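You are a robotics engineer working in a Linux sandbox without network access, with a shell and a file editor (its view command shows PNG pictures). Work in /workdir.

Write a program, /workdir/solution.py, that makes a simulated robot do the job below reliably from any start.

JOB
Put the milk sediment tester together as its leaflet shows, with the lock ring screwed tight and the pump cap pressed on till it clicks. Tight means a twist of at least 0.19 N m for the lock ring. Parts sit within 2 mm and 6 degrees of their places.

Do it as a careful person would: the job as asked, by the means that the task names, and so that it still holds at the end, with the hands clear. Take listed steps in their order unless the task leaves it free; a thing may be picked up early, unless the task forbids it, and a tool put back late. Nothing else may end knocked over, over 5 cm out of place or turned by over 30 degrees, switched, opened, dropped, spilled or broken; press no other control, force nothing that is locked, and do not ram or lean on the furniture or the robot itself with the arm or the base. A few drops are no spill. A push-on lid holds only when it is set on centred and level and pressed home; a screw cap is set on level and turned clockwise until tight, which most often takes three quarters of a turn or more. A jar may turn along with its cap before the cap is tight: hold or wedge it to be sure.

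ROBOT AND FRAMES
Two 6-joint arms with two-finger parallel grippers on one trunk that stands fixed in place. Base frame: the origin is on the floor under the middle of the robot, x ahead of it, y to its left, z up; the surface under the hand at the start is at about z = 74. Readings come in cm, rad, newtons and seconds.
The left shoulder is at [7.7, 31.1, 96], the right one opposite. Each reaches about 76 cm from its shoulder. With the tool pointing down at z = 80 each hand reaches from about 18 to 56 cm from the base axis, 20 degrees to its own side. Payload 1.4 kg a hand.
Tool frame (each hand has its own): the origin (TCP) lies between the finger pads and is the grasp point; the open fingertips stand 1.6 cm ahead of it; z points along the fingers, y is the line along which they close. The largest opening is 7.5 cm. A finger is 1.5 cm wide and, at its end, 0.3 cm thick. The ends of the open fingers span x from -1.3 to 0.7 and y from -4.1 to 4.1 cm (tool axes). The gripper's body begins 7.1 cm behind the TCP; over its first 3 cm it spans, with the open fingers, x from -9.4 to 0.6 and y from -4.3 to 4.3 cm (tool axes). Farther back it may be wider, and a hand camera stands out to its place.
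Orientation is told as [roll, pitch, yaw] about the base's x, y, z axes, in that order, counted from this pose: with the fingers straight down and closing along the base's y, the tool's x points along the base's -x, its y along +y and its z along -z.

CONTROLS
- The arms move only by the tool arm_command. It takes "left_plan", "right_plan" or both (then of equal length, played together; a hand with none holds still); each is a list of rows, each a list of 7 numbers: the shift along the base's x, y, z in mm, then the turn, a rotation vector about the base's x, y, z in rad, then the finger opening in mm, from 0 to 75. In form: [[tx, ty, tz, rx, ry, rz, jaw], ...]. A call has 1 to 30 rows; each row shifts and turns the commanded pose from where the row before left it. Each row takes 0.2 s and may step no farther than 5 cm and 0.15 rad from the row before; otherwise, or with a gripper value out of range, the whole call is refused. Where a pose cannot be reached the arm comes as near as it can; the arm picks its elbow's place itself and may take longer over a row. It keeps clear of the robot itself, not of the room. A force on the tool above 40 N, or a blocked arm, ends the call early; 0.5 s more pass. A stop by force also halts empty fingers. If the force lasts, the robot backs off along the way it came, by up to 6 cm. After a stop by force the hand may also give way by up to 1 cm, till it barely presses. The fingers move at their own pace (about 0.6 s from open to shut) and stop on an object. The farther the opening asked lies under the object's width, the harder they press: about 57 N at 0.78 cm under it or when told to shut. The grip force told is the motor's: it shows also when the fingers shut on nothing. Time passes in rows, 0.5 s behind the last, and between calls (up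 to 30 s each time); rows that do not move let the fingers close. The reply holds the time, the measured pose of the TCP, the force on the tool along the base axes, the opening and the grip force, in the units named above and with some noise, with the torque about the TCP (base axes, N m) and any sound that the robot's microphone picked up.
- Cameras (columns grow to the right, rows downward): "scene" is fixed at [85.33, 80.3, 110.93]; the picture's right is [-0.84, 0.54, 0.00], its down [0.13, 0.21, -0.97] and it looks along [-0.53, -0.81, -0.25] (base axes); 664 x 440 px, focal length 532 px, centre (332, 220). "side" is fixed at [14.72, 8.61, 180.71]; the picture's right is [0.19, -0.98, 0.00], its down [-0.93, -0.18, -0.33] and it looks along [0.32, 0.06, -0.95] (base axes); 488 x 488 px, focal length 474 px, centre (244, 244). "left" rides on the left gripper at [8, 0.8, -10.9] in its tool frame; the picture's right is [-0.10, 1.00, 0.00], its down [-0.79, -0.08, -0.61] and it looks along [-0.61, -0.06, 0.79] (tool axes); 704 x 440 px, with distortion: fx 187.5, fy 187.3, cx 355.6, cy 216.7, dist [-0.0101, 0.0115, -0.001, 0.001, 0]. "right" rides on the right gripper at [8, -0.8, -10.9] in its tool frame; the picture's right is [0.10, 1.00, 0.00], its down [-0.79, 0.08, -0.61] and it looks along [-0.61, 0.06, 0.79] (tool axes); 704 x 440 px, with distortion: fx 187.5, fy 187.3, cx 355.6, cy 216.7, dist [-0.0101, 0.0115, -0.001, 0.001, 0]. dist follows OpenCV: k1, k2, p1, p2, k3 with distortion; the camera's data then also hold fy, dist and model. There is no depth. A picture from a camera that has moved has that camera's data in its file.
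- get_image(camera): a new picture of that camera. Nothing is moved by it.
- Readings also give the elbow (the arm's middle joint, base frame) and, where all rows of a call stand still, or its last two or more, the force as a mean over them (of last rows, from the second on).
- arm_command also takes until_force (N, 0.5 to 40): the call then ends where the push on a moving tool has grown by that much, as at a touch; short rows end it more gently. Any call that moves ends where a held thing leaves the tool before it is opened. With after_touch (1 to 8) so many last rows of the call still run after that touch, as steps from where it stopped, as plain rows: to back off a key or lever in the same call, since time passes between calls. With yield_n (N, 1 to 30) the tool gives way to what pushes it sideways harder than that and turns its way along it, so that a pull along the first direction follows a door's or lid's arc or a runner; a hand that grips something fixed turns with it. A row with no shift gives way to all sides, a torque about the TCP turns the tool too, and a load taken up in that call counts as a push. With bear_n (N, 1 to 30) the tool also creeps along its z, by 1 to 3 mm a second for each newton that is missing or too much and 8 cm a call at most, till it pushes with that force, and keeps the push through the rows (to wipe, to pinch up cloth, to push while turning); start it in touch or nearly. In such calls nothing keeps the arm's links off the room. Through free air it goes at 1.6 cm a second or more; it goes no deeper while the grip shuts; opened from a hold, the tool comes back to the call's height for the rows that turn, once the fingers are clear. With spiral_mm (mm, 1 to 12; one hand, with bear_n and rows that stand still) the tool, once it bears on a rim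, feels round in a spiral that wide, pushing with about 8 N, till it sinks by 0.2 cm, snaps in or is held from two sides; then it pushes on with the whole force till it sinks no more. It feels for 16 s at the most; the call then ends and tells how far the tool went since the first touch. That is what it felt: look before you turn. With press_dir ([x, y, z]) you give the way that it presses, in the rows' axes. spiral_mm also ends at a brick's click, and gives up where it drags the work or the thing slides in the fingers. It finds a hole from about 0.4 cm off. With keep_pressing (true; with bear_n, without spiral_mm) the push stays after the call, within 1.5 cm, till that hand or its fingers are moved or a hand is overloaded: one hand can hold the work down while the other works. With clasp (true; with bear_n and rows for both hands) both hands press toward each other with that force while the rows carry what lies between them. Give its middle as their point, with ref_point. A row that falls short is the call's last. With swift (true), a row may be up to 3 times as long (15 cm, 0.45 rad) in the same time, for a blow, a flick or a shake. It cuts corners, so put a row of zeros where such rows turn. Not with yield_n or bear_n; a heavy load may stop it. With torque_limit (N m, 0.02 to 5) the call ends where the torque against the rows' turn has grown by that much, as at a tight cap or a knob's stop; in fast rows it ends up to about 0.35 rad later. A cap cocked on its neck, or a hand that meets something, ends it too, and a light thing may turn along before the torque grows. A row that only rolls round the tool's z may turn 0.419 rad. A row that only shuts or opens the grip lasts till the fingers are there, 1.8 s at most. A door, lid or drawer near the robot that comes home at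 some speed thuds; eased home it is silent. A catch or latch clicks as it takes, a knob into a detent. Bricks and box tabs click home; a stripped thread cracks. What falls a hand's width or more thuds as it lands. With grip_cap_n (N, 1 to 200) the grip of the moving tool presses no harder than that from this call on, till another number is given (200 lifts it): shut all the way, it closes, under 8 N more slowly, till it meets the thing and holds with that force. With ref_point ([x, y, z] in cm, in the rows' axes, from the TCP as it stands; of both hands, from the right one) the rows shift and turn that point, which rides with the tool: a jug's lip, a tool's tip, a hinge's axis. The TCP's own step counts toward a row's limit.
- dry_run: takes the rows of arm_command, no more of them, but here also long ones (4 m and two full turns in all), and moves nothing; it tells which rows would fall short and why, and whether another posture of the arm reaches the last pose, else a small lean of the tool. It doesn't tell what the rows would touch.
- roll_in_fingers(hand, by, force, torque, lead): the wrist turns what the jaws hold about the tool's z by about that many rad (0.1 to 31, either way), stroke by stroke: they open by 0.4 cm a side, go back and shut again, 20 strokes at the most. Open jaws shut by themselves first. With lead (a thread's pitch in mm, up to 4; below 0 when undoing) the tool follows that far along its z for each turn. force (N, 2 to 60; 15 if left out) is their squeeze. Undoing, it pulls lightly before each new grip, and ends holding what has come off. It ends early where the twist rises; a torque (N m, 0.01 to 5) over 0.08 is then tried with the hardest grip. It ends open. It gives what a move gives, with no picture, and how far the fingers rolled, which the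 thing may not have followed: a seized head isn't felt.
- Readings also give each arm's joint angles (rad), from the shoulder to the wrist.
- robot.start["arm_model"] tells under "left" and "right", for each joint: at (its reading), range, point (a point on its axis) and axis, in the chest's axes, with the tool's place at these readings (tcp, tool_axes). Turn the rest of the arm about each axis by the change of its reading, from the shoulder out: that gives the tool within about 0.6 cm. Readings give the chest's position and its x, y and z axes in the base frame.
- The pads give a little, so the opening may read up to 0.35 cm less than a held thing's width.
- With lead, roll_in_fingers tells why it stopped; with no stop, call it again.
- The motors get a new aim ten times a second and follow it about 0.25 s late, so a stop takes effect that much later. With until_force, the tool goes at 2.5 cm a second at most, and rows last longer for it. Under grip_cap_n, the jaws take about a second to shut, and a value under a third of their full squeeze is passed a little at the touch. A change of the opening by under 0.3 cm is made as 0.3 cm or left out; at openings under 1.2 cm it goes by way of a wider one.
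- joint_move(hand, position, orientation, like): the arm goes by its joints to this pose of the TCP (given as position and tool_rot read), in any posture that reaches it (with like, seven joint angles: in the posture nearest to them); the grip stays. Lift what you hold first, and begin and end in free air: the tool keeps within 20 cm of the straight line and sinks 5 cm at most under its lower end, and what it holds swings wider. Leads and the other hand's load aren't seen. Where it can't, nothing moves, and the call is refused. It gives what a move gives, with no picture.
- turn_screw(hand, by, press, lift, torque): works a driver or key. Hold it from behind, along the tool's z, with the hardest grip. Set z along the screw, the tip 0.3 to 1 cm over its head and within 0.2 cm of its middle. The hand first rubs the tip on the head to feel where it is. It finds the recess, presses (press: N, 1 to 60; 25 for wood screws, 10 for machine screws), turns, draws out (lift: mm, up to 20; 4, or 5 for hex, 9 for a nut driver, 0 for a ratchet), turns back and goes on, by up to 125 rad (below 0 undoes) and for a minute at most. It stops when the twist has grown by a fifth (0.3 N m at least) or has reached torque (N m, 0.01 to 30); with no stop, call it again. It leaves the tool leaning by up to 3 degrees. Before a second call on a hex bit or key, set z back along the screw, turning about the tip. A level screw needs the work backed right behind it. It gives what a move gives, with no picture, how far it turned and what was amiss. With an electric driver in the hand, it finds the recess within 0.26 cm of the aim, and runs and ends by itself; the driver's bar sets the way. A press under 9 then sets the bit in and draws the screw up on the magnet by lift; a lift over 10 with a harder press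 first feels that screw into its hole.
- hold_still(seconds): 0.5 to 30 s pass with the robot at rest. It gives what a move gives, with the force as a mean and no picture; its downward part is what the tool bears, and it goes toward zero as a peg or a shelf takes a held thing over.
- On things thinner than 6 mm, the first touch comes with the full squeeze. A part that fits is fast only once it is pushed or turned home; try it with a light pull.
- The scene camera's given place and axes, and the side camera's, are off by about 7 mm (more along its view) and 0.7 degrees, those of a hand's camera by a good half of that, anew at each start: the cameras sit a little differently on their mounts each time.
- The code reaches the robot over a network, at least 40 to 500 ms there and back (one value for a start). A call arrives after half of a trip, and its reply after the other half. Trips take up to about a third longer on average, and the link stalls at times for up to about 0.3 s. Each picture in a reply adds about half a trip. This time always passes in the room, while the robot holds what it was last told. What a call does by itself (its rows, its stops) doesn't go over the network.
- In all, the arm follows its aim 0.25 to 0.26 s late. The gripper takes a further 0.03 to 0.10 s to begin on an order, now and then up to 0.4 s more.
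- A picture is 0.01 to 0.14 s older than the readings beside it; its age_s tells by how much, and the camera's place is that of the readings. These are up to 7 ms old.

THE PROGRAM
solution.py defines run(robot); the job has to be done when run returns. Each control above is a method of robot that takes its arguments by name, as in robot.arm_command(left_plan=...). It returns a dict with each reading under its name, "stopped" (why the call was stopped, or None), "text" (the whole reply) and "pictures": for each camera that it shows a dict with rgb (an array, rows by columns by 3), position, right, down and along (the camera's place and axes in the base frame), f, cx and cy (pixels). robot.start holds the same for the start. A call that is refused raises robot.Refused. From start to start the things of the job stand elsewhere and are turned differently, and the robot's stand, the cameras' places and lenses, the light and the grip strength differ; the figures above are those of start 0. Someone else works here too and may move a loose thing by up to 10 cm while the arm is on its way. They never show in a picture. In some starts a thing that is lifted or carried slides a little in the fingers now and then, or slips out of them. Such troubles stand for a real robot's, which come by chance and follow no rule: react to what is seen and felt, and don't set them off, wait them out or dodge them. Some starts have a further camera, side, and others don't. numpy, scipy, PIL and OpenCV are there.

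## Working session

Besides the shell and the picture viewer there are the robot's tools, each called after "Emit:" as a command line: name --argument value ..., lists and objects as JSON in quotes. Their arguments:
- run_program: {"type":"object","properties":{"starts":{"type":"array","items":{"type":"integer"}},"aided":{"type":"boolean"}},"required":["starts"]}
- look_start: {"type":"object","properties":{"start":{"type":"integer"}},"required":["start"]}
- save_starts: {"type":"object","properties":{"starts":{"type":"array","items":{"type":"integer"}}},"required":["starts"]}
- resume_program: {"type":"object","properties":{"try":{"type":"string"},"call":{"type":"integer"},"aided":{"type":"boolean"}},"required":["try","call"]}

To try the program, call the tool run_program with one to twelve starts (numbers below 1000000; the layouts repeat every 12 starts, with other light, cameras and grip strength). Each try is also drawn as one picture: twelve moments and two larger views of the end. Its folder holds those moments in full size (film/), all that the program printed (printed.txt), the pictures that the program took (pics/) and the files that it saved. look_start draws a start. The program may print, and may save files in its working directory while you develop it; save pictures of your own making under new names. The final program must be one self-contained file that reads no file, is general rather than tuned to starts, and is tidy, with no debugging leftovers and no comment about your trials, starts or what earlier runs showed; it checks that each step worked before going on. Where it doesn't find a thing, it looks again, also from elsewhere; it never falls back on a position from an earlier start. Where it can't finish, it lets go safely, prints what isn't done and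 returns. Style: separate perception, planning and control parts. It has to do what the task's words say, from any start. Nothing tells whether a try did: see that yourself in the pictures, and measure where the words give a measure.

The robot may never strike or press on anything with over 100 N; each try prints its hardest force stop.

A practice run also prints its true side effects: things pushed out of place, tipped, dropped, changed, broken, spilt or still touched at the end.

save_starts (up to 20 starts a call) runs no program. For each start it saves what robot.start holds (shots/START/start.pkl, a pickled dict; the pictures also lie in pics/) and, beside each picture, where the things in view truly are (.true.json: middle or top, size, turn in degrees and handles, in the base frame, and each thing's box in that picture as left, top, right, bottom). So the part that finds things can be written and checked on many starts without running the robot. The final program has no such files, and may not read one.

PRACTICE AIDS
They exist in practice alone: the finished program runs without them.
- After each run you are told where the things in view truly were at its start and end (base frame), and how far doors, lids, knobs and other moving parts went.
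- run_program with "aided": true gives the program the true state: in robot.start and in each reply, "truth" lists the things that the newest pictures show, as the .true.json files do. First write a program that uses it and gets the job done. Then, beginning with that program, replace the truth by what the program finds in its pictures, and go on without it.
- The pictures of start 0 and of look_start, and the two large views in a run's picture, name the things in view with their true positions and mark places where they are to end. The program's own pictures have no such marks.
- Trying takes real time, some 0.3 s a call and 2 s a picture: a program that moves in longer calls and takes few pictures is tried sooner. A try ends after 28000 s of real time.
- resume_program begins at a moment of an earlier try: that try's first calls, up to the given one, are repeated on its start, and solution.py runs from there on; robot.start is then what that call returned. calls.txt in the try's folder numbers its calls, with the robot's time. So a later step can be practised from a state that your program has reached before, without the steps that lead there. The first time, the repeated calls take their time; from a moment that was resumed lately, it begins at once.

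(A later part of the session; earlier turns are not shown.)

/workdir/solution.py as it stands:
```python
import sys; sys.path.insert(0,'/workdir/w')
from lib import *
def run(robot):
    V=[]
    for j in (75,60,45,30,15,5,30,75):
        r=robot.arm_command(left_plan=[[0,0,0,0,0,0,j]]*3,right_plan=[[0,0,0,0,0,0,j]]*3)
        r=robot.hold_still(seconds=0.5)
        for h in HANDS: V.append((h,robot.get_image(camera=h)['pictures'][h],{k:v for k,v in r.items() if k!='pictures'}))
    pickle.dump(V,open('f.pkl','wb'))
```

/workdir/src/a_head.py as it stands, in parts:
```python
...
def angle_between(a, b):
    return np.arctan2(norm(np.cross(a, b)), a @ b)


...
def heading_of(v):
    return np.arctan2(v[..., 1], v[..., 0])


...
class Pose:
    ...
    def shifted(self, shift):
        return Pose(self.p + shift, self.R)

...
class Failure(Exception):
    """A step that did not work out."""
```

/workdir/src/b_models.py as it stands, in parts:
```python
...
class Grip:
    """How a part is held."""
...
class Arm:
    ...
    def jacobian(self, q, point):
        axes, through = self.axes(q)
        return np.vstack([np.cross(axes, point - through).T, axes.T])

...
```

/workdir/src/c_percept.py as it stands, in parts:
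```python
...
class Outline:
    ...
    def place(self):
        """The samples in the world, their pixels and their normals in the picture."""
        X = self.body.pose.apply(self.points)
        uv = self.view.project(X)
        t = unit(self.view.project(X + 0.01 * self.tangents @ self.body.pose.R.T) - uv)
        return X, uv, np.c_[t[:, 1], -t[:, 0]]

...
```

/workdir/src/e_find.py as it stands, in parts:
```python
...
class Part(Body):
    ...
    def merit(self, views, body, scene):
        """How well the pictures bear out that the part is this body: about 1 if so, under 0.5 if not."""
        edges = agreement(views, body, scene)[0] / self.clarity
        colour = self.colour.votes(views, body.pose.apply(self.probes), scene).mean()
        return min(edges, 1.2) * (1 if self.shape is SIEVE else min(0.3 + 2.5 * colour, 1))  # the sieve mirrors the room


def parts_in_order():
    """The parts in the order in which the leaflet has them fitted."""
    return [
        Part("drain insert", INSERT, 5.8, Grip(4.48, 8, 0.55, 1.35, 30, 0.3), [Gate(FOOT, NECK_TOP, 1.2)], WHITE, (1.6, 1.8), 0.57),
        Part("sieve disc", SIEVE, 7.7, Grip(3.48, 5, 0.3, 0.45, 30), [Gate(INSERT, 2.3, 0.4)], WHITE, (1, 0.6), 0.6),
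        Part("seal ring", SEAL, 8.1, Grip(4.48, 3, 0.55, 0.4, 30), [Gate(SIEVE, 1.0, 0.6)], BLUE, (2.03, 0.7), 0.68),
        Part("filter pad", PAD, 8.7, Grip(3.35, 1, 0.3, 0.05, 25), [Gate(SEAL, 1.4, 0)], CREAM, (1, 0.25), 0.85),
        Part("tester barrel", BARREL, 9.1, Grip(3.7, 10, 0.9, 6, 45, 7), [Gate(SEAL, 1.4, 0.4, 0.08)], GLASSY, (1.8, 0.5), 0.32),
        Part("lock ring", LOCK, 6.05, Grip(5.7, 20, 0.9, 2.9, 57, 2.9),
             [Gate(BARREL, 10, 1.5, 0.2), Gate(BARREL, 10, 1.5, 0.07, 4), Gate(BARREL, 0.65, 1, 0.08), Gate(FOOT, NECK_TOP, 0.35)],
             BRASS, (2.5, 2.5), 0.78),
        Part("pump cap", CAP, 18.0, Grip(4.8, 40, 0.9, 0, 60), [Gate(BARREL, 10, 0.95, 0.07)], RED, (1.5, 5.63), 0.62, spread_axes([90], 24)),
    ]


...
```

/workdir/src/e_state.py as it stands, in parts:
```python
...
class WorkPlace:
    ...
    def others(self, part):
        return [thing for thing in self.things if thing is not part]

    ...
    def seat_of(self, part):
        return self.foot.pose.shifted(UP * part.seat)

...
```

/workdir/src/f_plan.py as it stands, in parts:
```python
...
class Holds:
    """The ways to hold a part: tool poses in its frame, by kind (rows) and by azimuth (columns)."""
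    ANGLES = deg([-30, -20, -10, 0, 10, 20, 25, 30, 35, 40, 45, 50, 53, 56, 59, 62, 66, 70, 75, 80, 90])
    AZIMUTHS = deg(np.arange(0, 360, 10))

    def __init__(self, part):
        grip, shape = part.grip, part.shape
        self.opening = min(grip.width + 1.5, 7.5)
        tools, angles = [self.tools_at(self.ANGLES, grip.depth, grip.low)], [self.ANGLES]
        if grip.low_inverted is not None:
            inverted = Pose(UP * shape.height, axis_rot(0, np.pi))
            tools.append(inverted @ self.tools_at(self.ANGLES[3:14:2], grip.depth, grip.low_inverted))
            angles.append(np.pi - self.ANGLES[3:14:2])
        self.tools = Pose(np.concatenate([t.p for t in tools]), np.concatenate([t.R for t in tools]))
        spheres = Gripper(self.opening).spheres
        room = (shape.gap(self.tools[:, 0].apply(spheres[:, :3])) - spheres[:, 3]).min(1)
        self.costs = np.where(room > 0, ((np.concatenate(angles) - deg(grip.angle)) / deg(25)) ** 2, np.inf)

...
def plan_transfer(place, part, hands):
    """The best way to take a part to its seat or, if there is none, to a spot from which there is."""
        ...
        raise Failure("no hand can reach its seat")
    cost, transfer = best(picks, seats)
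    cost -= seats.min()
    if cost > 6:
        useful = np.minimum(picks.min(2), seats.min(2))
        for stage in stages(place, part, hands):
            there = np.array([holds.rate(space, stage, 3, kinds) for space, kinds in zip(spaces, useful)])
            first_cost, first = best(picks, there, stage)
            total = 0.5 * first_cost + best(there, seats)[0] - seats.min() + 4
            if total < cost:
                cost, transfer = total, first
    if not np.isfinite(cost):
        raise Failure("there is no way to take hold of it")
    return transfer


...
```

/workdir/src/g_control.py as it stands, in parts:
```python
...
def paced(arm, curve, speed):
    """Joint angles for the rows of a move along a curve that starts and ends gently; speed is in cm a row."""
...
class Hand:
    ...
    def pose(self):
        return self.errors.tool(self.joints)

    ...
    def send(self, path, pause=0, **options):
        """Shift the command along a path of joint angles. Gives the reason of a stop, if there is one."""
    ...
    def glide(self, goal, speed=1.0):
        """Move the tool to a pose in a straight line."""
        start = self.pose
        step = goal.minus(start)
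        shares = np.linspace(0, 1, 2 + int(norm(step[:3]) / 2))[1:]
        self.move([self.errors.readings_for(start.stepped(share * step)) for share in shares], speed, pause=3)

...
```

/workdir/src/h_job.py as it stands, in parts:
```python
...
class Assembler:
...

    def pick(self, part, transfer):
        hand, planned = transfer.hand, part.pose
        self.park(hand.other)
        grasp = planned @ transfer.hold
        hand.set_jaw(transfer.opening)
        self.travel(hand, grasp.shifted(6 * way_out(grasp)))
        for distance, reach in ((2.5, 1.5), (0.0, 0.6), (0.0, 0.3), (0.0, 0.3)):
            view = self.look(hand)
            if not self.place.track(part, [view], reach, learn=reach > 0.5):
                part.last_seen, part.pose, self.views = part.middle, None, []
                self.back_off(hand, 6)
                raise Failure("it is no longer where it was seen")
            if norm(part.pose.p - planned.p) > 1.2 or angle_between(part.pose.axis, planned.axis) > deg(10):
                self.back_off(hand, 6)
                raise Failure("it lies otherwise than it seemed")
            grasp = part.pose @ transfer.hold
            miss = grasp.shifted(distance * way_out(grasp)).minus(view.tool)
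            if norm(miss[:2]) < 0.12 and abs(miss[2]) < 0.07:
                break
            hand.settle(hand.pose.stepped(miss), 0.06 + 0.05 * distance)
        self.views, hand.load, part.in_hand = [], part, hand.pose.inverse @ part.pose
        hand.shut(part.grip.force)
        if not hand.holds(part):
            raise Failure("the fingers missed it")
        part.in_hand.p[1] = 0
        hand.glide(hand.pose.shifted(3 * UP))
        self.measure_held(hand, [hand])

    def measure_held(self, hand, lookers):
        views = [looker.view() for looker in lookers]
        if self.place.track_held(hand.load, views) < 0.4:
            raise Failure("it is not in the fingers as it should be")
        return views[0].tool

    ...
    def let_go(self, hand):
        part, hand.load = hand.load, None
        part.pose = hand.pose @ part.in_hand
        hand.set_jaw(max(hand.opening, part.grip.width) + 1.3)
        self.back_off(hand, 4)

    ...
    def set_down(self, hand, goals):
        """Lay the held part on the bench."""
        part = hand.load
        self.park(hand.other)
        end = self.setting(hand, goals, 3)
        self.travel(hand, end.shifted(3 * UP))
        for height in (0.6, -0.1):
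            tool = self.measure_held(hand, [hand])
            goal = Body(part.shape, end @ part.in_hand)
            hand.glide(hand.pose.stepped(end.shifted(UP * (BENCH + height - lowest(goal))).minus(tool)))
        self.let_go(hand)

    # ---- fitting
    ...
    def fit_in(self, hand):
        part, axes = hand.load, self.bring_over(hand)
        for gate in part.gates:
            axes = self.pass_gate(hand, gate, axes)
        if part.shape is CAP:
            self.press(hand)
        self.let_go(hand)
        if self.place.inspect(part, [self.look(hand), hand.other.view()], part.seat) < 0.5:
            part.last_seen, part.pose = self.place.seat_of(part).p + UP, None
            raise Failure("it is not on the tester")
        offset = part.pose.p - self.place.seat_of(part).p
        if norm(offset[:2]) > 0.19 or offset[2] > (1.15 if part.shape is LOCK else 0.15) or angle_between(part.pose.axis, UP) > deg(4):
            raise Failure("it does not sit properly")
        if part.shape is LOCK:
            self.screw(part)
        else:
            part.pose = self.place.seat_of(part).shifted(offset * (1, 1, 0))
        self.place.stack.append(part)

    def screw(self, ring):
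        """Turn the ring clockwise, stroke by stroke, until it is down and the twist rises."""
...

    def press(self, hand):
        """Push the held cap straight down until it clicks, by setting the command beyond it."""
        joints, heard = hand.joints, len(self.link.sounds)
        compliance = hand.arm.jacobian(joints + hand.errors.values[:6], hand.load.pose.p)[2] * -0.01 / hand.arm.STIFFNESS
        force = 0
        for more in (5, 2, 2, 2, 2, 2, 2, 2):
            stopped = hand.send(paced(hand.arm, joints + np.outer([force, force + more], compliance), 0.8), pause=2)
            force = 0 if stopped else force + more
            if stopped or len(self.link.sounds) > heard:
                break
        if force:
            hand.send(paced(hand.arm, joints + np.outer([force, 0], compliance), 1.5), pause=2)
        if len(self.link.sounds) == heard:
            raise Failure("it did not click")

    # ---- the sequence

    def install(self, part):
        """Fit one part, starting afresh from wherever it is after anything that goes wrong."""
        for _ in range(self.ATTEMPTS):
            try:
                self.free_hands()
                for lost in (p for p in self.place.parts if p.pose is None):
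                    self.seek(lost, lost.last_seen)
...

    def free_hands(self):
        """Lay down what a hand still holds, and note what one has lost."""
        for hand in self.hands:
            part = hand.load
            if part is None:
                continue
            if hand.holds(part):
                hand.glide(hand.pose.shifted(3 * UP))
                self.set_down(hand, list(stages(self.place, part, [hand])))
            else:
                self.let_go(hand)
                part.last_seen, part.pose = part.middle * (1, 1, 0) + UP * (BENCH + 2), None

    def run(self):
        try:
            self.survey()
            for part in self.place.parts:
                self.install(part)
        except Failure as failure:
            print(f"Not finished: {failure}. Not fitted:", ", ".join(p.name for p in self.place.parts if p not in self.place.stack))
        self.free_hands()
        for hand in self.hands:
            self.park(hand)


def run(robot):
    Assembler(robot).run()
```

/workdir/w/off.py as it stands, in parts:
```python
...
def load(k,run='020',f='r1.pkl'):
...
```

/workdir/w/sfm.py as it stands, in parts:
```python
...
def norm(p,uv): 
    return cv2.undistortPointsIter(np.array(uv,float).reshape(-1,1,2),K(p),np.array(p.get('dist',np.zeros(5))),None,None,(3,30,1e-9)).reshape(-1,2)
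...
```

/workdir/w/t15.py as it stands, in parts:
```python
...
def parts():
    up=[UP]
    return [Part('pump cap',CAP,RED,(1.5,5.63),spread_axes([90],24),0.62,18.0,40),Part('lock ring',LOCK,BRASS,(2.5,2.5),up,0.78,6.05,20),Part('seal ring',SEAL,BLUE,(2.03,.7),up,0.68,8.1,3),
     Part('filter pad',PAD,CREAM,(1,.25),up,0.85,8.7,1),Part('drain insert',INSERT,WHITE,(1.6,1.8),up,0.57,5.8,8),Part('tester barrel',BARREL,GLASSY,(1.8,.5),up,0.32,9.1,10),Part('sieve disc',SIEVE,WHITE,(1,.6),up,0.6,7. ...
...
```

```bash
cd /workdir; ls runs/020_start5/pics | head -8; ls runs/018_start5/pics | head -4; df -h /workdir | tail -1; du -sh runs; python3 - <<'E'
s=open('/workdir/src/f_plan.py').read()
s=s.replace('ANGLES = deg([-30, -20, -10, 0, 10, 20, 25, 30, 35, 40, 45, 50, 53, 56, 59, 62, 66, 70, 75, 80, 90])','ANGLES = deg([-90, -75, -60, -45, -30, -20, -10, 0, 10, 20, 25, 30, 35, 40, 45, 50, 53, 56, 59, 62, 66, 70, 75, 80, 90])\n    INVERTED_ANGLES = deg([0, 20, 30, 40, 50, 56])')
s=s.replace('self.ANGLES[3:14:2]','self.INVERTED_ANGLES')
open('/workdir/src/f_plan.py','w').write(s)
s=open('/workdir/src/h_job.py').read()
s=s.replace('''    def pick(self, part, transfer):
        hand, planned''','''    def take_hold(self, part, transfer):
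        hand, planned''')
s=s.replace('''        part.in_hand.p[1] = 0
        hand.glide(hand.pose.shifted(3 * UP))
        self.measure_held(hand, [hand])
''','''        part.in_hand.p[1] = 0

    def pick(self, part, transfer):
        self.take_hold(part, transfer)
        transfer.hand.glide(transfer.hand.pose.shifted(3 * UP))
        self.measure_held(transfer.hand, [transfer.hand])
''')
s=s.replace('''        if part.shape is CAP:
            self.press(hand)
        self.let_go(hand)
''','''        self.let_go(hand)
''')
s=s.replace('''offset[2] > (1.15 if part.shape is LOCK else 0.15) or''','''offset[2] > {LOCK: 1.15, CAP: 0.4}.get(part.shape, 0.15) or''')
s=s.replace('''        if part.shape is LOCK:
            self.screw(part)
        else:
            part.pose = self.place.seat_of(part).shifted(offset * (1, 1, 0))
''','''        part.pose = self.place.seat_of(part).shifted(offset * (1, 1, part.shape in (LOCK, CAP)))
''')
a=s.index('    def press(self, hand):');b=s.index('    # ---- the sequence')
s=s[:a]+'''    def press(self, cap):
        """Take the cap by its collar and push it straight down until it clicks, by setting the command beyond it."""
        transfer = plan_transfer(self.place, cap, self.hands)
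        self.take_hold(cap, transfer)
        hand, heard, force = transfer.hand, len(self.link.sounds), 0
        joints = hand.joints
        give = -0.01 * hand.arm.jacobian(joints + hand.errors.values[:6], cap.pose.p)[2] / hand.arm.STIFFNESS
        for more in (5, 2, 2, 2, 2, 2, 2, 2):
            stopped = hand.send(paced(hand.arm, joints + np.outer([force, force + more], give), 0.8), pause=2)
            force = 0 if stopped else force + more
            if stopped or len(self.link.sounds) > heard:
                break
        if force:
            hand.send(paced(hand.arm, joints + np.outer([force, 0], give), 1.5), pause=2)
        self.let_go(hand)
        if len(self.link.sounds) == heard:
            raise Failure("it did not click")

'''+s[b:]
s=s.replace('''    def free_hands(self):''','''    def fasten(self, part, action):
        for _ in range(3):
            try:
                return action(part)
            except Failure as failure:
                print(f"{part.name}: {failure}")
        raise Failure(f"the {part.name} could not be fastened")

    def free_hands(self):''')
s=s.replace('''                self.install(part)
''','''                self.install(part)
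                if part.shape in (LOCK, CAP):
                    self.fasten(part, self.screw if part.shape is LOCK else self.press)
''')
open('/workdir/src/h_job.py','w').write(s)
E
cat > w/hooks.py <<'E'
# development hooks, executed in the namespace of the solution
import pickle as _pk, io as _io, time as _time, os as _os, traceback as _tb
np.set_printoptions(precision=2,suppress=True,linewidth=200)
_G=globals()
class _P(_pk.Pickler):
    def persistent_id(s,o):
        if isinstance(o,type) and _G.get(o.__name__) is o: return ('g',o.__name__)
        if id(o) in _CONST: return ('g',_CONST[id(o)])
        if isinstance(o,np.ndarray) and o.ndim==3 and o.shape[0]>300:
            return ('pic',_PICS.get(_sig(o))) if o.dtype==np.uint8 else ('drop',0)
        if o is _S.get('robot') and o is not None: return ('robot',0)
    def reducer_override(s,o):
        if isinstance(o,Gripper): return Gripper,(o.half*2,)
        if isinstance(o,View): return _new,(type(o),),{k:v for k,v in o.__dict__.items() if k not in('image','field','features')}
        if type(o).__name__ in _G and _G[type(o).__name__] is type(o): return _new,(type(o),),o.__dict__
        return NotImplemented
def _new(c): return object.__new__(c)
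class _U(_pk.Unpickler):
    def persistent_load(s,p):
        if p[0]=='g': return _G[p[1]]
        if p[0]=='pic': return cv2.imread(p[1])[:,:,::-1].copy() if p[1] else None
        if p[0]=='robot': return _S.get('robot')
_CONST={id(v):k for k,v in list(_G.items()) if isinstance(v,(Turned,Group,Colour)) or k=='_new'}
_PICS={};_S={'truth':{},'calls':0,'n':0}
def _sig(a): return hash(a[::16,::16].tobytes())
def _dumps(o): f=_io.BytesIO();_P(f).dump(o);return f.getvalue()
def _loads(b): return _U(_io.BytesIO(b)).load()
def _log(*a):
    print('[%d %.0fs]'%(_S['calls'],_S['A'].link.readings['time']),*a,flush=True)
def _err(part):
    t=_S['truth'].get(part.name)
    if t is None or part.pose is None: return ''
    P=_S['A'].place;s=' est-true %s tilt %.0f/%s'%(np.round((part.middle-t['centre']-_S.get('bias',0))*10,1),np.degrees(angle_between(part.pose.axis,UP)),t.get('tilt'))
    return s
def _wrap(cls,name,after=None,snap=False,before=None):
    f=getattr(cls,name)
    def g(self,*a,**k):
        if before: before(self,*a,**k)
        if snap:
            _S['n']+=1;_pk.dump((_S['n'],name,_dumps((self,a,k)),dict(_S['truth'])),_S['snap']);_S['snap'].flush()
        r=f(self,*a,**k)
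        if after: after(r,self,*a,**k)
        return r
    setattr(cls,name,g)
def _install_hooks():
    def call(r,link,name,**k):
        _S['calls']+=1
        for t in r.get('truth') or []: _S['truth'][t['name']]=t
        if name=='get_image':
            c=k['camera'];_os.makedirs('im',exist_ok=True);fn=_os.path.abspath('im/%d_%s.png'%(_S['calls'],c));rgb=r['pictures'][c]['rgb'];cv2.imwrite(fn,rgb[:,:,::-1],[cv2.IMWRITE_PNG_COMPRESSION,1]);_PICS[_sig(rgb)]=fn
        if r.get('stopped'): _log('STOP',r['stopped'])
        for l in r['text'].splitlines():
            if l.startswith('heard'): _log(l)
        _pk.dump((_S['calls'],name,k,{a:b for a,b in r.items() if a not in('pictures','truth','text')}),_S['rec'])
    _wrap(Link,'call',call)
    def off(P,part): return '%s'%np.round((part.pose.p-P.seat_of(part).p)*10,1)
    _wrap(WorkPlace,'calibrate',lambda r,P,v:_log('#%d calibrate'%_S['n'],r and P.foot.pose.p,P.leaflet is not None),True)
    _wrap(WorkPlace,'search',lambda r,P,p,v,*a:_log('#%d search'%_S['n'],p.name,len(v),'%.2f'%r[0],r[1] and r[1].p,_err(p)),True)
    _wrap(WorkPlace,'track',lambda r,P,p,v,*a,**k:_log('#%d track'%_S['n'],p.name,r,'%.2f'%p.merit(v,p,P.others(p)),_err(p)),True)
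    def held(r,P,p,v):
        t=_S['truth'].get(p.name);tr=''
        if t: tr='true off %s'%np.round((np.array(t['centre'])-UP*(p.shape.height/2+p.seat)-_S['foot'](P))*10,1)
        _log('#%d held'%_S['n'],p.name[:6],'%.2f'%r,'off',off(P,p),'tilt %.1f/%s'%(np.degrees(angle_between(p.pose.axis,UP)),t and t.get('tilt')),tr if len(v)>1 else _err(p),'in hand',p.in_hand.p)
    _wrap(WorkPlace,'track_held',held,True)
    _wrap(WorkPlace,'inspect',held if 0 else lambda r,P,p,v,h:held(r,P,p,v),True)
    def foot(P):
        c=P.foot.pose.p.copy()
        if abs(heading_of(P.foot.pose.R[:,0]))<0.1: c[:2]=np.round(c[:2])
        return c
    _S['foot']=foot
    def tr(r,*a):
        g=a[1].pose@r.hold;_log('PLAN',a[1].name,r.hand.name,'hd %.0f tilt %.0f'%(np.degrees(heading_of(g.R[:,1]))-90,np.degrees(angle_between(g.axis,-UP))),'stage',r.stage and r.stage.p)
    f=_G['plan_transfer']
    def pt(*a): r=f(*a);tr(r,*a);return r
    _G['plan_transfer']=pt
    _wrap(Hand,'shut',lambda r,h,f:_log('shut',h.name,h.opening,*(['ring %.2f'%(_S['A'].place.parts[5].pose.p[2]-BENCH)] if h.load is None else [])))
    def ck(A,part,*a):
        tag='%s%s'%(part.name.split()[0],'F' if a else '');_log('==== checkpoint',tag)
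        open('ck_%s.pkl'%tag,'wb').write(_pk.dumps((_dumps(A),_S['calls'],_S['truth'],_PICS)))
    _wrap(Assembler,'install',before=ck);_wrap(Assembler,'fasten',before=ck)
    if '_extra_hooks' in _G: _extra_hooks()
def _run(robot,resume=None):
    _install_hooks();_S.update(robot=robot,snap=open('snaps.pkl','wb'),rec=open('rec.pkl','wb'));t0=_time.time()
    for t in robot.start.get('truth') or []: _S['truth'][t['name']]=t
    if resume:
        b,_S['calls'],tr,pics=_pk.load(open(resume,'rb'));_PICS.update(pics);_S['truth']={**tr,**_S['truth']};A=_loads(b)
        for h in A.hands: _PICS[_sig(h.first_shot[0]['rgb'])]=[v for v in pics.values() if v.endswith('0_%s.png'%h.name)][0]
        fresh={p.name:p for p in parts_in_order()}
        for p in A.place.parts:
            for k in('grip','gates','clarity','core','probes','colour'): setattr(p,k,getattr(fresh[p.name],k))
        A.survey=lambda:None;inst,fast=A.install,A.fasten;done=list(A.place.stack)
        A.install=lambda p:None if p in done else inst(p)
        A.fasten=lambda p,a:None if p in done[:-1] or (p in done and not resume.endswith('F.pkl')) else fast(p,a)
    else:
        _os.makedirs('im',exist_ok=True)
        for c in HANDS:
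            fn=_os.path.abspath('im/0_%s.png'%c);rgb=robot.start['pictures'][c]['rgb'];cv2.imwrite(fn,rgb[:,:,::-1]);_PICS[_sig(rgb)]=fn
        A=Assembler(robot)
    _S['A']=A
    if resume:
        _d=A.__dict__;keep={k:_d.pop(k) for k in('survey','install','fasten')}
        cls=Assembler;oi,of=cls.install,cls.fasten
        cls.survey=lambda s:None
        cls.install=lambda s,p:None if p in done else oi(s,p)
        cls.fasten=lambda s,p,a:None if p in done[:-1] or (p in done and not resume.endswith('F.pkl')) else of(s,p,a)
    try: A.run()
    except _Done: pass
    except Exception: _tb.print_exc(file=__import__('sys').stdout)
    _S['rec'].flush();_log('END real %.0fs cpu %.0fs stack %d'%(_time.time()-t0,_time.process_time(),len(A.place.stack)))
class _Done(BaseException): pass
E
cat > w/build.sh <<'E'
#!/bin/bash
# build.sh final | dev [resume checkpoint] [extra file]
cd /workdir
cat src/*.py > solution.py
if [ "$1" = dev ]; then
  cat w/hooks.py >> solution.py
  [ -n "$3" ] && cat "$3" >> solution.py
  if [ -n "$2" ]; then echo "def run(robot): _run(robot,'$2')" >> solution.py; else echo "def run(robot): _run(robot)" >> solution.py; fi
fi
python3 -m py_compile solution.py
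E
chmod +x w/build.sh; w/build.sh dev; cd w; export OMP_NUM_THREADS=1 OPENBLAS_NUM_THREADS=1; python3 t20.py 1 2 3 4 6 > o1.txt & python3 t20.py 7 8 9 10 11 > o2.txt; wait; cat o1.txt o2.txt | grep -E "layout|FAIL|cap|lock|strokes|array|sieve" | cut -c1-150
```

```text
000_left.json
000_left.png
000_right.json
000_right.png
000_scene.json
000_scene.png
000_side.json
000_side.png
787_scene.json
787_scene.png
790_right.json
790_right.png
/dev/vda        252G  3.7G   78G   5% /
995M	runs
layout 1
  sieve disc    right pick hd9 tilt51 lean-5 | end hd35 tilt20 lean0 | legs 1 2 stage None  0.6/0.8s
  lock ring     left  pick hd-50 tilt56 lean0 | end hd-50 tilt56 lean0 | legs 1 2 stage None  0.9/1.1s
     strokes left hd10 tilt66 lean0 hd-90 tilt66 lean0
  pump cap      right pick hd-38 tilt45 lean2 | end hd66 tilt45 lean1 | legs 1 3 stage (array([39.62, 19.7 , 76.45]), array([-0.4 , -0.92,  0.  ]))  1
  pump cap      left  pick hd-114 tilt-28 lean4 | end hd-50 tilt62 lean0 | legs 1 2 stage None  0.4/0.6s
layout 2
  sieve disc    left  pick hd-7 tilt11 lean-8 | end hd-50 tilt59 lean0 | legs 1 2 stage None  0.5/0.6s
  lock ring     right pick hd0 tilt56 lean0 | end hd40 tilt56 lean0 | legs 1 2 stage None  0.8/1.0s
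     strokes left hd15 tilt66 lean0 hd-85 tilt66 lean0
  pump cap      right pick hd52 tilt-11 lean-22 | end hd40 tilt80 lean0 | legs 1 3 stage None  0.4/1.4s
layout 3
  sieve disc    right pick hd40 tilt40 lean0 | end hd45 tilt40 lean0 | legs 1 2 stage None  0.6/0.7s
  lock ring     right pick hd-10 tilt56 lean0 | end hd35 tilt56 lean0 | legs 1 2 stage None  0.8/0.9s
     strokes left hd15 tilt66 lean0 hd-85 tilt66 lean0
  pump cap      right pick hd50 tilt-0 lean-20 | end hd35 tilt90 lean0 | legs 1 2 stage None  0.4/0.7s
layout 4
  sieve disc    right pick hd40 tilt30 lean0 | end hd35 tilt30 lean0 | legs 1 2 stage None  0.8/1.0s
  lock ring     right pick hd-10 tilt56 lean0 | end hd35 tilt56 lean0 | legs 1 2 stage None  0.8/1.0s
     strokes left hd10 tilt66 lean0 hd-90 tilt66 lean0
   pump cap FAIL there is no way to take hold of it
layout 6
  sieve disc    right pick hd40 tilt30 lean0 | end hd35 tilt30 lean0 | legs 1 2 stage None  0.8/0.9s
  lock ring     left  pick hd-60 tilt56 lean0 | end hd-60 tilt56 lean0 | legs 1 2 stage None  0.9/1.1s
     strokes left hd0 tilt66 lean0 hd-100 tilt66 lean0
  pump cap      right pick hd-244 tilt-28 lean-6 | end hd30 tilt62 lean0 | legs 1 3 stage None  0.5/0.8s
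layout 7
  sieve disc    right pick hd40 tilt30 lean0 | end hd35 tilt30 lean0 | legs 1 2 stage None  0.7/0.9s
  lock ring     left  pick hd-60 tilt56 lean0 | end hd-50 tilt56 lean0 | legs 1 2 stage None  0.6/0.8s
     strokes left hd10 tilt66 lean0 hd-90 tilt66 lean0
  pump cap      right pick hd1 tilt45 lean1 | end hd66 tilt45 lean1 | legs 1 2 stage (array([39.62, 19.7 , 76.45]), array([-0.4 , -0.92,  0.  ]))  1.8
  pump cap      left  pick hd-114 tilt-28 lean4 | end hd-50 tilt62 lean0 | legs 1 2 stage None  0.4/0.6s
layout 8
  sieve disc    left  pick hd-9 tilt24 lean-5 | end hd-45 tilt53 lean0 | legs 1 2 stage None  0.4/0.5s
  lock ring     left  pick hd-50 tilt56 lean0 | end hd-45 tilt56 lean0 | legs 1 2 stage None  0.9/1.0s
     strokes left hd15 tilt66 lean0 hd-85 tilt66 lean0
  pump cap      right pick hd-50 tilt-24 lean-0 | end hd35 tilt66 lean0 | legs 1 2 stage None  0.4/0.5s
layout 9
  sieve disc    left  pick hd-20 tilt35 lean0 | end hd-45 tilt35 lean0 | legs 1 2 stage None  0.7/0.8s
  lock ring     left  pick hd-50 tilt56 lean0 | end hd-45 tilt56 lean0 | legs 2 2 stage None  0.9/1.1s
     strokes left hd15 tilt66 lean0 hd-85 tilt66 lean0
  pump cap      right pick hd75 tilt-28 lean-5 | end hd45 tilt62 lean0 | legs 1 3 stage None  0.4/0.9s
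layout 10
  sieve disc    right pick hd-201 tilt-5 lean-22 | end hd45 tilt40 lean0 | legs 1 2 stage None  0.6/0.8s
  lock ring     right pick hd20 tilt56 lean0 | end hd45 tilt56 lean0 | legs 1 2 stage None  0.7/0.9s
     strokes right hd80 tilt66 lean0 hd-20 tilt66 lean0
  pump cap      right pick hd-250 tilt-28 lean-0 | end hd45 tilt62 lean0 | legs 1 2 stage None  0.5/0.7s
layout 11
  sieve disc    right pick hd21 tilt56 lean-22 | end hd30 tilt10 lean0 | legs 1 2 stage None  0.7/0.8s
  lock ring     left  pick hd-40 tilt56 lean0 | end hd-50 tilt56 lean0 | legs 1 2 stage None  0.5/0.7s
     strokes left hd10 tilt66 lean0 hd-90 tilt66 lean0
  pump cap      right pick hd-94 tilt16 lean16 | end hd-264 tilt15 lean1 | legs 3 3 stage (array([ 45.6 , -21.98,  76.45]), array([ 0.1, -1. ,  0. ]))
  pump cap      right pick hd-84 tilt-28 lean4 | end hd35 tilt62 lean0 | legs 1 2 stage None  0.4/0.8s
```

```bash
cd /workdir; python3 - <<'E'
s=open('/workdir/src/f_plan.py').read()
s=s.replace('INVERTED_ANGLES = deg([0, 20, 30, 40, 50, 56])','INVERTED_ANGLES = deg([-78, -66, -55, -45, -35, 0, 20, 30, 40, 50, 56, 66, 78])')
s=s.replace("- seats.min() + 4\n","- seats.min() + 4 + 0.02 * norm(stage.p - part.pose.p)\n")
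open('/workdir/src/f_plan.py','w').write(s)
s=open('/workdir/src/e_find.py').read()
s=s.replace('Grip(4.8, 40, 0.9, 0, 60)','Grip(4.8, 40, 0.9, 0, 60, 5.9)')
open('/workdir/src/e_find.py','w').write(s)
E
cd w; export OMP_NUM_THREADS=1 OPENBLAS_NUM_THREADS=1; python3 t20.py 4 1 11 | grep -E "layout|FAIL|cap" | cut -c1-170; ./build.sh dev
```

```text
layout 4
  pump cap      left  pick hd-11 tilt39 lean-29 | end hd25 tilt35 lean-5 | legs 1 2 stage (array([40.33, 14.31, 76.45]), array([0.91, 0.42, 0.  ]))  1.9/2.1s
  pump cap      left  pick hd25 tilt-24 lean-5 | end hd-50 tilt66 lean0 | legs 1 2 stage None  0.6/0.8s
layout 1
  pump cap      right pick hd-38 tilt45 lean2 | end hd-270 tilt45 lean5 | legs 1 2 stage (array([ 46.  , -25.96,  76.45]), array([ 0., -1.,  0.]))  1.8/2.0s
  pump cap      right pick hd-90 tilt-28 lean-0 | end hd35 tilt62 lean0 | legs 1 2 stage None  0.5/0.8s
layout 11
  pump cap      right pick hd-94 tilt-12 lean6 | end hd-84 tilt-12 lean1 | legs 1 2 stage (array([ 46.4 , -30.02,  76.45]), array([-0.1,  1. ,  0. ]))  2.1/2.2s
  pump cap      right pick hd-264 tilt-20 lean-6 | end hd35 tilt70 lean0 | legs 1 3 stage None  0.5/0.9s
```

Emit:
run_program --starts '[5]' --aided true

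```text
start 5: the program ran to its end; ended at 922 s after 632 calls; force stops 0; side effects: none; picture: runs/022_start5/film.png
truly, at the start (base frame, cm): drain insert middle [61.4, -13.3, 75.1], turned 22.0 degrees; sieve disc middle [50.4, 4.3, 76.7], turned -92.0 degrees; seal ring middle [53.7, 13.7, 74.7], turned 133.0 degrees; filter pad middle [42.8, 4.2, 76.4], turned -89.0 degrees; tester barrel middle [54.9, -35.5, 79.0], turned -140.0 degrees; lock ring middle [39.8, -15.3, 76.2], turned 7.0 degrees; pump cap middle [44.7, -28.2, 76.4], turned 99.0 degrees; test sample middle [39.0, 41.0, 78.0], turned -90.0 degrees; test sample middle [39.0, 33.5, 78.0], turned -90.0 degrees; test sample middle [39.0, 48.5, 78.0], turned -90.0 degrees; test sample middle [46.5, 41.0, 78.0], turned -90.0 degrees; test sample middle [46.5, 33.5, 78.0], turned -90.0 degrees; test sample middle [46.5, 48.5, 78.0], turned -90.0 degrees; test sample middle [54.0, 33.5, 78.0], turned -90.0 degrees; test sample middle [54.0, 48.5, 78.0], turned -90.0 degrees; clamp knob middle [46.0, -52.5, 75.1], turned -90.0 degrees
truly, at the end (base frame, cm): drain insert middle [52.0, -10.0, 80.9], turned 59.0 degrees; sieve disc middle [52.0, -10.1, 82.2], turned -84.0 degrees; seal ring middle [51.9, -10.1, 82.8], turned 99.0 degrees; filter pad middle [42.8, 4.2, 76.4], turned -89.0 degrees; tester barrel middle [54.9, -35.5, 79.0], turned -140.0 degrees; lock ring middle [39.8, -15.3, 76.2], turned 7.0 degrees; pump cap middle [44.7, -28.2, 76.4], turned 99.0 degrees; test sample middle [39.0, 33.5, 78.0], turned -90.0 degrees; test sample middle [39.0, 41.0, 78.0], turned -90.0 degrees; test sample middle [46.5, 33.5, 78.0], turned -90.0 degrees; test sample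 middle [39.0, 48.5, 78.0], turned -90.0 degrees; test sample middle [46.5, 41.0, 78.0], turned -90.0 degrees; test sample middle [46.5, 48.5, 78.0], turned -90.0 degrees; test sample middle [54.0, 33.5, 78.0], turned -90.0 degrees; clamp knob middle [46.0, -52.5, 75.1], turned -90.0 degrees; test sample middle [54.0, 48.5, 78.0], turned -90.0 degrees
  est-true [-0.3 -0.2 -0.3] tilt 0/0
[503 688s] #92 track filter pad False 0.22  est-true [-0.3 -0.2 -0.3] tilt 0/0
filter pad: it is no longer where it was seen
[514 713s] #93 search filter pad 2 1.01 [42.75  4.19 76.14]  est-true [-0.4 -0.1 -0.6] tilt 1/0
[514 713s] PLAN filter pad right hd 49 tilt 24 stage None
[519 720s] #94 track filter pad True 0.96  est-true [-0.6 -0.5 -0.1] tilt 0/0
[522 724s] #95 track filter pad True 0.93  est-true [-0.4 -0.1 -0.3] tilt 0/0
[528 733s] #96 track filter pad False 0.21  est-true [-0.4 -0.1 -0.3] tilt 0/0
filter pad: it is no longer where it was seen
[539 758s] #97 search filter pad 2 1.02 [42.76  4.19 76.13]  est-true [-0.4 -0.1 -0.7] tilt 1/0
[539 758s] PLAN filter pad right hd 40 tilt 24 stage None
[544 765s] #98 track filter pad True 0.95  est-true [-0.6 -0.2 -0.2] tilt 0/0
[548 770s] #99 track filter pad True 0.92  est-true [-0.4 -0.2 -0.3] tilt 0/0
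[554 779s] #100 track filter pad False 0.32  est-true [-0.4 -0.2 -0.3] tilt 0/0
filter pad: it is no longer where it was seen
[565 804s] #101 search filter pad 2 1.02 [42.75  4.19 76.14]  est-true [-0.4 -0.1 -0.6] tilt 1/0
[565 804s] PLAN filter pad right hd 39 tilt 24 stage None
[570 811s] #102 track filter pad True 0.95  est-true [-0.4 -0.2 -0.2] tilt 0/0
[573 815s] #103 track filter pad True 0.91  est-true [-0.6 -0.1 -0.3] tilt 0/0
[578 822s] #104 track filter pad False 0.30  est-true [-0.6 -0.1 -0.3] tilt 0/0
filter pad: it is no longer where it was seen
[589 848s] #105 search filter pad 2 1.02 [42.74  4.19 76.14]  est-true [-0.5 -0.1 -0.6] tilt 1/0
[589 848s] PLAN filter pad right hd 40 tilt 24 stage None
[594 854s] #106 track filter pad True 0.95  est-true [-0.8 -0.4 -0.1] tilt 0/0
[599 861s] #107 track filter pad True 0.92  est-true [-0.9 -0.1 -0.3] tilt 0/0
[605 870s] #108 track filter pad False 0.33  est-true [-0.9 -0.1 -0.3] tilt 0/0
filter pad: it is no longer where it was seen
[616 896s] #109 search filter pad 2 1.02 [42.75  4.19 76.13]  est-true [-0.4 -0.1 -0.7] tilt 1/0
[616 896s] PLAN filter pad right hd 45 tilt 24 stage None
[621 902s] #110 track filter pad True 0.95  est-true [-0.6 -0.4 -0.2] tilt 0/0
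[624 906s] #111 track filter pad True 0.92  est-true [-0.7 -0.1 -0.2] tilt 0/0
[630 915s] #112 track filter pad False 0.24  est-true [-0.7 -0.1 -0.2] tilt 0/0
filter pad: it is no longer where it was seen
Not finished: the filter pad could not be fitted. Not fitted: filter pad, tester barrel, lock ring, pump cap
[632 922s] END real 478s cpu 77s stack 3
```

```bash
cd /workdir/runs/022_start5; head -95 printed.txt | cut -c1-170
```

```text
[46 69s] #1 calibrate [51.93 -9.98 73.95] True
[46 69s] #2 search filter pad 12 1.01 [42.8   4.19 76.14]  est-true [ 0.  -0.1 -0.6] tilt 1/0
[46 69s] #3 search lock ring 12 1.07 [ 39.72 -15.32  74.03]  est-true [-0.7 -0.1  0.8] tilt 0/0
[46 69s] #4 search seal ring 12 1.09 [53.62 13.73 73.99]  est-true [-0.8  0.3 -0.1] tilt 0/0
[46 69s] #5 search pump cap 12 1.05 [ 44.24 -24.07  76.37]  est-true [0.2 1.2 0.5] tilt 89/89
[46 69s] #6 search drain insert 12 0.91 [ 61.34 -13.25  73.96]  est-true [-0.7  0.5  0.1] tilt 1/0
[46 69s] #7 search tester barrel 12 0.90 [ 54.66 -35.39  74.22]  est-true [-2.5  1.1  2.2] tilt 0/0
[46 69s] #8 search sieve disc 12 1.08 [50.34  4.3  76.19]  est-true [-0.8 -0.  -0.1] tilt 2/0
[46 69s] ==== checkpoint drain
[46 69s] PLAN drain insert right hd -1 tilt 31 stage None
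[52 97s] #9 track drain insert True 1.14  est-true [-2.2  0.9  0. ] tilt 0/0
[55 102s] #10 track drain insert True 1.20  est-true [-0.3  1.5 -0.1] tilt 0/0
[61 110s] #11 track drain insert True 1.16  est-true [ 0.4  1.9 -0.1] tilt 0/0
[67 118s] #12 track drain insert True 1.17  est-true [ 0.   1.9 -0. ] tilt 0/0
[71 125s] shut right 4.44
[73 127s] #13 held drain  1.20 off [ 95.  -30.9 -31.6] tilt 0.3/0  est-true [ 1.4  1.4 -1.6] tilt 0/0 in hand [0.81 0.02 3.06]
[81 138s] #14 held drain  1.00 off [-2.  -0.7 38.1] tilt 0.9/0 true off [-2. -1. 38.] in hand [ 0.86 -0.    2.98]
[87 146s] #15 held drain  1.09 off [-0.1  0.6 14.5] tilt 0.2/0 true off [-1.  1. 15.] in hand [ 0.87 -0.01  2.97]
[93 153s] #16 held drain  1.11 off [ 1.8  1.9 15.5] tilt 0.5/0 true off [ 1.  2. 16.] in hand [ 0.88 -0.01  2.96]
[99 160s] #17 held drain  1.12 off [-0.3 -0.1 14.8] tilt 0.8/0 true off [-1.  0. 15.] in hand [ 0.87 -0.02  2.96]
[102 164s] #18 held drain  1.01 off [1.4 0.4 9.3] tilt 0.5/0 true off [ 1.  1. 10.] in hand [ 0.85 -0.01  2.98]
[105 166s] #19 held drain  1.05 off [0.1 0.  5.6] tilt 0.5/0 true off [-1.  0.  6.] in hand [ 0.84 -0.02  3.  ]
[108 169s] #20 held drain  1.02 off [-0.   0.2  5.3] tilt 0.4/0 true off [-1.  0.  6.] in hand [ 0.83 -0.01  3.01]
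[114 176s] #21 held drain  1.20 off [-0.1 -0.3  0.7] tilt 0.8/0 true off [-1.  0. -0.] in hand [ 0.83 -0.01  3.01]
[114 176s] ==== checkpoint sieve
[114 176s] PLAN sieve disc right hd 42 tilt 31 stage None
[120 188s] #22 track sieve disc True 1.18  est-true [-0.5  2.5  0.1] tilt 0/0
[123 192s] #23 track sieve disc True 1.20  est-true [-1.4  0.5 -0.1] tilt 0/0
[128 199s] #24 track sieve disc True 1.20  est-true [-0.7  0.4 -0.2] tilt 0/0
[134 206s] #25 track sieve disc True 1.20  est-true [-0.2  0.1 -0. ] tilt 0/0
[140 217s] shut right 3.4
[142 219s] #26 held sieve  1.20 off [-15.  144.9 -28.7] tilt 1.0/1  est-true [ 3.2  3.1 -2.2] tilt 1/1 in hand [0.27 0.02 2.21]
[150 228s] #27 held sieve  1.05 off [-2.7 -4.2 36.5] tilt 0.9/1 true off [-3.  -4.  36.5] in hand [ 0.6  -0.01  1.73]
[156 237s] #28 held sieve  0.85 off [1.6 0.6 8.4] tilt 0.2/0 true off [1.  1.  8.5] in hand [ 0.61 -0.01  1.72]
[162 244s] #29 held sieve  0.74 off [3.4 0.3 8.9] tilt 0.8/1 true off [3.  0.  9.5] in hand [ 0.63 -0.01  1.7 ]
[168 251s] #30 held sieve  0.93 off [-0.1  0.3  6.1] tilt 0.4/0 true off [0.  0.  6.5] in hand [ 0.61 -0.    1.72]
[171 254s] #31 held sieve  1.05 off [ 0.6 -0.1  4. ] tilt 0.3/0 true off [1.  0.  4.5] in hand [ 0.62 -0.01  1.72]
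[174 256s] #32 held sieve  1.03 off [ 1.6 -0.1  3.9] tilt 0.3/0 true off [2.  0.  4.5] in hand [ 0.64 -0.02  1.68]
[177 259s] #33 held sieve  1.06 off [ 1.6 -0.1  3.9] tilt 0.7/1 true off [2.  0.  4.5] in hand [ 0.64 -0.01  1.68]
[180 261s] #34 held sieve  1.01 off [1.4 0.1 3.9] tilt 0.8/1 true off [1.  0.  4.5] in hand [ 0.65 -0.01  1.67]
[184 265s] #35 held sieve  1.04 off [-6.2  0.   4.6] tilt 0.4/1 true off [-6.   0.   4.5] in hand [ 0.6  -0.02  1.73]
[190 272s] #36 held sieve  0.85 off [0.8 2.6 6.8] tilt 0.4/0 true off [1.  3.  7.5] in hand [ 0.62 -0.02  1.71]
[196 279s] #37 held sieve  0.76 off [1.1 2.2 8.4] tilt 0.2/0 true off [1.  2.  8.5] in hand [ 0.63 -0.02  1.7 ]
[202 286s] #38 held sieve  0.84 off [0.2 0.8 7.6] tilt 0.2/0 true off [0.  1.  7.5] in hand [ 0.64 -0.02  1.68]
[208 293s] #39 held sieve  0.80 off [0.5 0.4 7.8] tilt 0.2/0 true off [1.  0.  8.5] in hand [ 0.63 -0.01  1.69]
[214 300s] #40 held sieve  0.74 off [ 3.1 -0.6  7.8] tilt 0.3/0 true off [ 3.  -1.   8.5] in hand [ 0.62 -0.    1.71]
[220 307s] #41 held sieve  0.80 off [1.1 1.3 8. ] tilt 0.1/0 true off [1.  1.  8.5] in hand [ 0.64 -0.01  1.69]
[226 314s] #42 held sieve  0.77 off [1.  1.8 8.5] tilt 0.1/0 true off [1.  2.  8.5] in hand [ 0.62 -0.02  1.71]
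[233 323s] #43 held sieve  0.95 off [2.5 1.  5.4] tilt 0.7/1 true off [2.  1.  5.5] in hand [ 0.62 -0.01  1.71]
[236 326s] #44 held sieve  1.04 off [0.6 0.1 4. ] tilt 0.8/1 true off [1.  0.  4.5] in hand [ 0.63 -0.01  1.69]
[239 328s] #45 held sieve  1.01 off [0.1 1.  4.1] tilt 0.9/1 true off [0.  1.  4.5] in hand [ 0.63 -0.02  1.69]
[242 331s] #46 held sieve  0.99 off [-1.   1.5  4. ] tilt 0.8/1 true off [-1.   2.   4.5] in hand [ 0.63 -0.01  1.69]
[246 335s] #47 held sieve  0.86 off [-4.5  0.3  8.4] tilt 0.3/0 true off [-5.   0.   8.5] in hand [ 0.62 -0.02  1.7 ]
[252 342s] #48 held sieve  0.79 off [0.3 1.1 7.7] tilt 0.2/0 true off [0.  1.  7.5] in hand [ 0.65 -0.02  1.67]
[258 349s] #49 held sieve  0.84 off [-0.   0.4  7.5] tilt 0.4/0 true off [0.  0.  7.5] in hand [ 0.63 -0.01  1.69]
[264 356s] #50 held sieve  0.79 off [-0.1  0.8  7.6] tilt 0.2/0 true off [0.  1.  7.5] in hand [ 0.64 -0.02  1.68]
[270 362s] #51 held sieve  0.76 off [ 1.2 -0.7  7.8] tilt 0.6/0 true off [ 1.  -1.   8.5] in hand [ 0.63 -0.02  1.7 ]
[276 369s] #52 held sieve  0.72 off [1.2 1.  9. ] tilt 0.1/0 true off [1.  1.  9.5] in hand [ 0.62 -0.01  1.7 ]
[282 376s] #53 held sieve  0.83 off [-0.1  1.3  7.3] tilt 0.2/0 true off [0.  1.  7.5] in hand [ 0.64 -0.02  1.68]
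[288 383s] #54 held sieve  0.80 off [0.3 2.4 8.4] tilt 0.2/0 true off [0.  2.  8.5] in hand [ 0.62 -0.03  1.7 ]
[295 392s] #55 held sieve  1.00 off [0.8 1.4 4.2] tilt 0.2/0 true off [1.  1.  4.5] in hand [ 0.65 -0.02  1.67]
[298 395s] #56 held sieve  1.02 off [1.  1.2 4.1] tilt 0.9/1 true off [1.  1.  4.5] in hand [ 0.65 -0.03  1.67]
[301 397s] #57 held sieve  1.05 off [1.  1.2 3.9] tilt 1.1/1 true off [1.  1.  4.5] in hand [ 0.64 -0.02  1.69]
[304 400s] #58 held sieve  1.00 off [0.9 1.1 4. ] tilt 1.3/1 true off [1.  1.  4.5] in hand [ 0.65 -0.02  1.67]
sieve disc: it does not go in
[311 414s] #59 held sieve  1.20 off [-137.4 -259.3  -44.4] tilt 1.2/1  est-true [ 0.8 -0.2  0.1] tilt 1/1 in hand [ 0.6  -0.01  1.74]
[313 417s] #60 held sieve  1.20 off [-137.9 -259.4  -70.7] tilt 0.7/0  est-true [ 0.4 -0.3 -1.2] tilt 1/0 in hand [0.56 0.   1.81]
[317 424s] PLAN sieve disc right hd -10 tilt 30 stage None
[322 429s] #61 track sieve disc True 1.20  est-true [ 1.1 -0.3  0. ] tilt 0/0
[326 435s] #62 track sieve disc True 1.20  est-true [ 1.2 -0.3 -0. ] tilt 0/0
[332 443s] #63 track sieve disc True 1.20  est-true [ 1.6 -0.4  0.1] tilt 0/0
[334 448s] shut right 3.38
[336 450s] #64 held sieve  1.20 off [-137.9 -259.1  -47.6] tilt 0.5/0  est-true [ 2.4 -0.9 -0.1] tilt 1/0 in hand [0.57 0.01 2.2 ]
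[344 461s] #65 held sieve  1.06 off [ 0.4 -1.8 32.8] tilt 0.8/1 true off [ 0.  -2.  32.5] in hand [ 0.7  -0.    2.01]
[350 469s] #66 held sieve  0.88 off [ 1.1 -0.2  7.3] tilt 0.9/1 true off [1.  0.  7.5] in hand [ 0.75 -0.01  1.92]
[356 476s] #67 held sieve  0.77 off [1.9 0.9 9.3] tilt 0.7/1 true off [2.  1.  9.5] in hand [ 0.74 -0.02  1.95]
[362 483s] #68 held sieve  0.94 off [0.  0.2 7.4] tilt 1.0/1 true off [0.  0.  7.5] in hand [ 0.73 -0.    1.95]
[365 487s] #69 held sieve  0.92 off [0.6 0.3 1. ] tilt 0.6/1 true off [1.  0.  1.5] in hand [ 0.74 -0.01  1.95]
[371 494s] #70 held sieve  1.13 off [ 0.4 -0.7  0.6] tilt 0.3/0 true off [ 0.  -1.   0.5] in hand [ 0.74 -0.01  1.95]
[371 494s] ==== checkpoint seal
[371 494s] PLAN seal ring left hd -20 tilt 40 stage None
[377 505s] #71 track seal ring True 1.13  est-true [-1.6  0.4 -0.1] tilt 0/0
[380 509s] #72 track seal ring True 1.14  est-true [-1.9  0.3 -0.1] tilt 0/0
[386 517s] #73 track seal ring True 1.12  est-true [-1.5  0.1 -0.1] tilt 0/0
[392 525s] #74 track seal ring True 1.12  est-true [-1.7  0.  -0.2] tilt 0/0
[394 530s] shut left 4.46
[396 532s] #75 held seal r 1.18 off [ 13.7 236.4 -54.3] tilt 0.7/1  est-true [-1.  -0.4  0.2] tilt 1/1 in hand [ 0.73 -0.02  1.96]
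[406 545s] #76 held seal r 1.03 off [ 0.7  1.9 31.2] tilt 2.3/1 true off [ 0.   2.  31.5] in hand [0.81 0.06 1.92]
[412 554s] #77 held seal r 1.04 off [-0.   0.4  7.2] tilt 0.5/1 true off [-1.   1.   7.5] in hand [0.78 0.05 1.94]
[418 561s] #78 held seal r 1.03 off [0.2 0.1 8.5] tilt 0.6/1 true off [0.  0.  8.5] in hand [0.78 0.05 1.95]
[424 568s] #79 held seal r 1.06 off [ 1.3 -0.7 10.8] tilt 0.3/2 true off [ 0.  -1.  10.5] in hand [0.8  0.07 1.93]
[430 574s] #80 held seal r 1.00 off [ 0.5 -2.3  9.6] tilt 0.7/2 true off [ 0.  -2.   9.5] in hand [0.8  0.06 1.93]
[436 581s] #81 held seal r 1.05 off [ 0.3 -2.3 10.1] tilt 0.7/1 true off [ 0.  -2.  10.5] in hand [0.8  0.04 1.91]
[442 588s] #82 held seal r 1.06 off [ 0.1 -2.2 10.4] tilt 0.5/2 true off [-1.  -2.  10.5] in hand [0.78 0.06 1.95]
[448 595s] #83 held seal r 0.99 off [ 0.1 -1.4  7.5] tilt 0.9/1 true off [ 0.  -1.   7.5] in hand [0.8  0.04 1.89]
```

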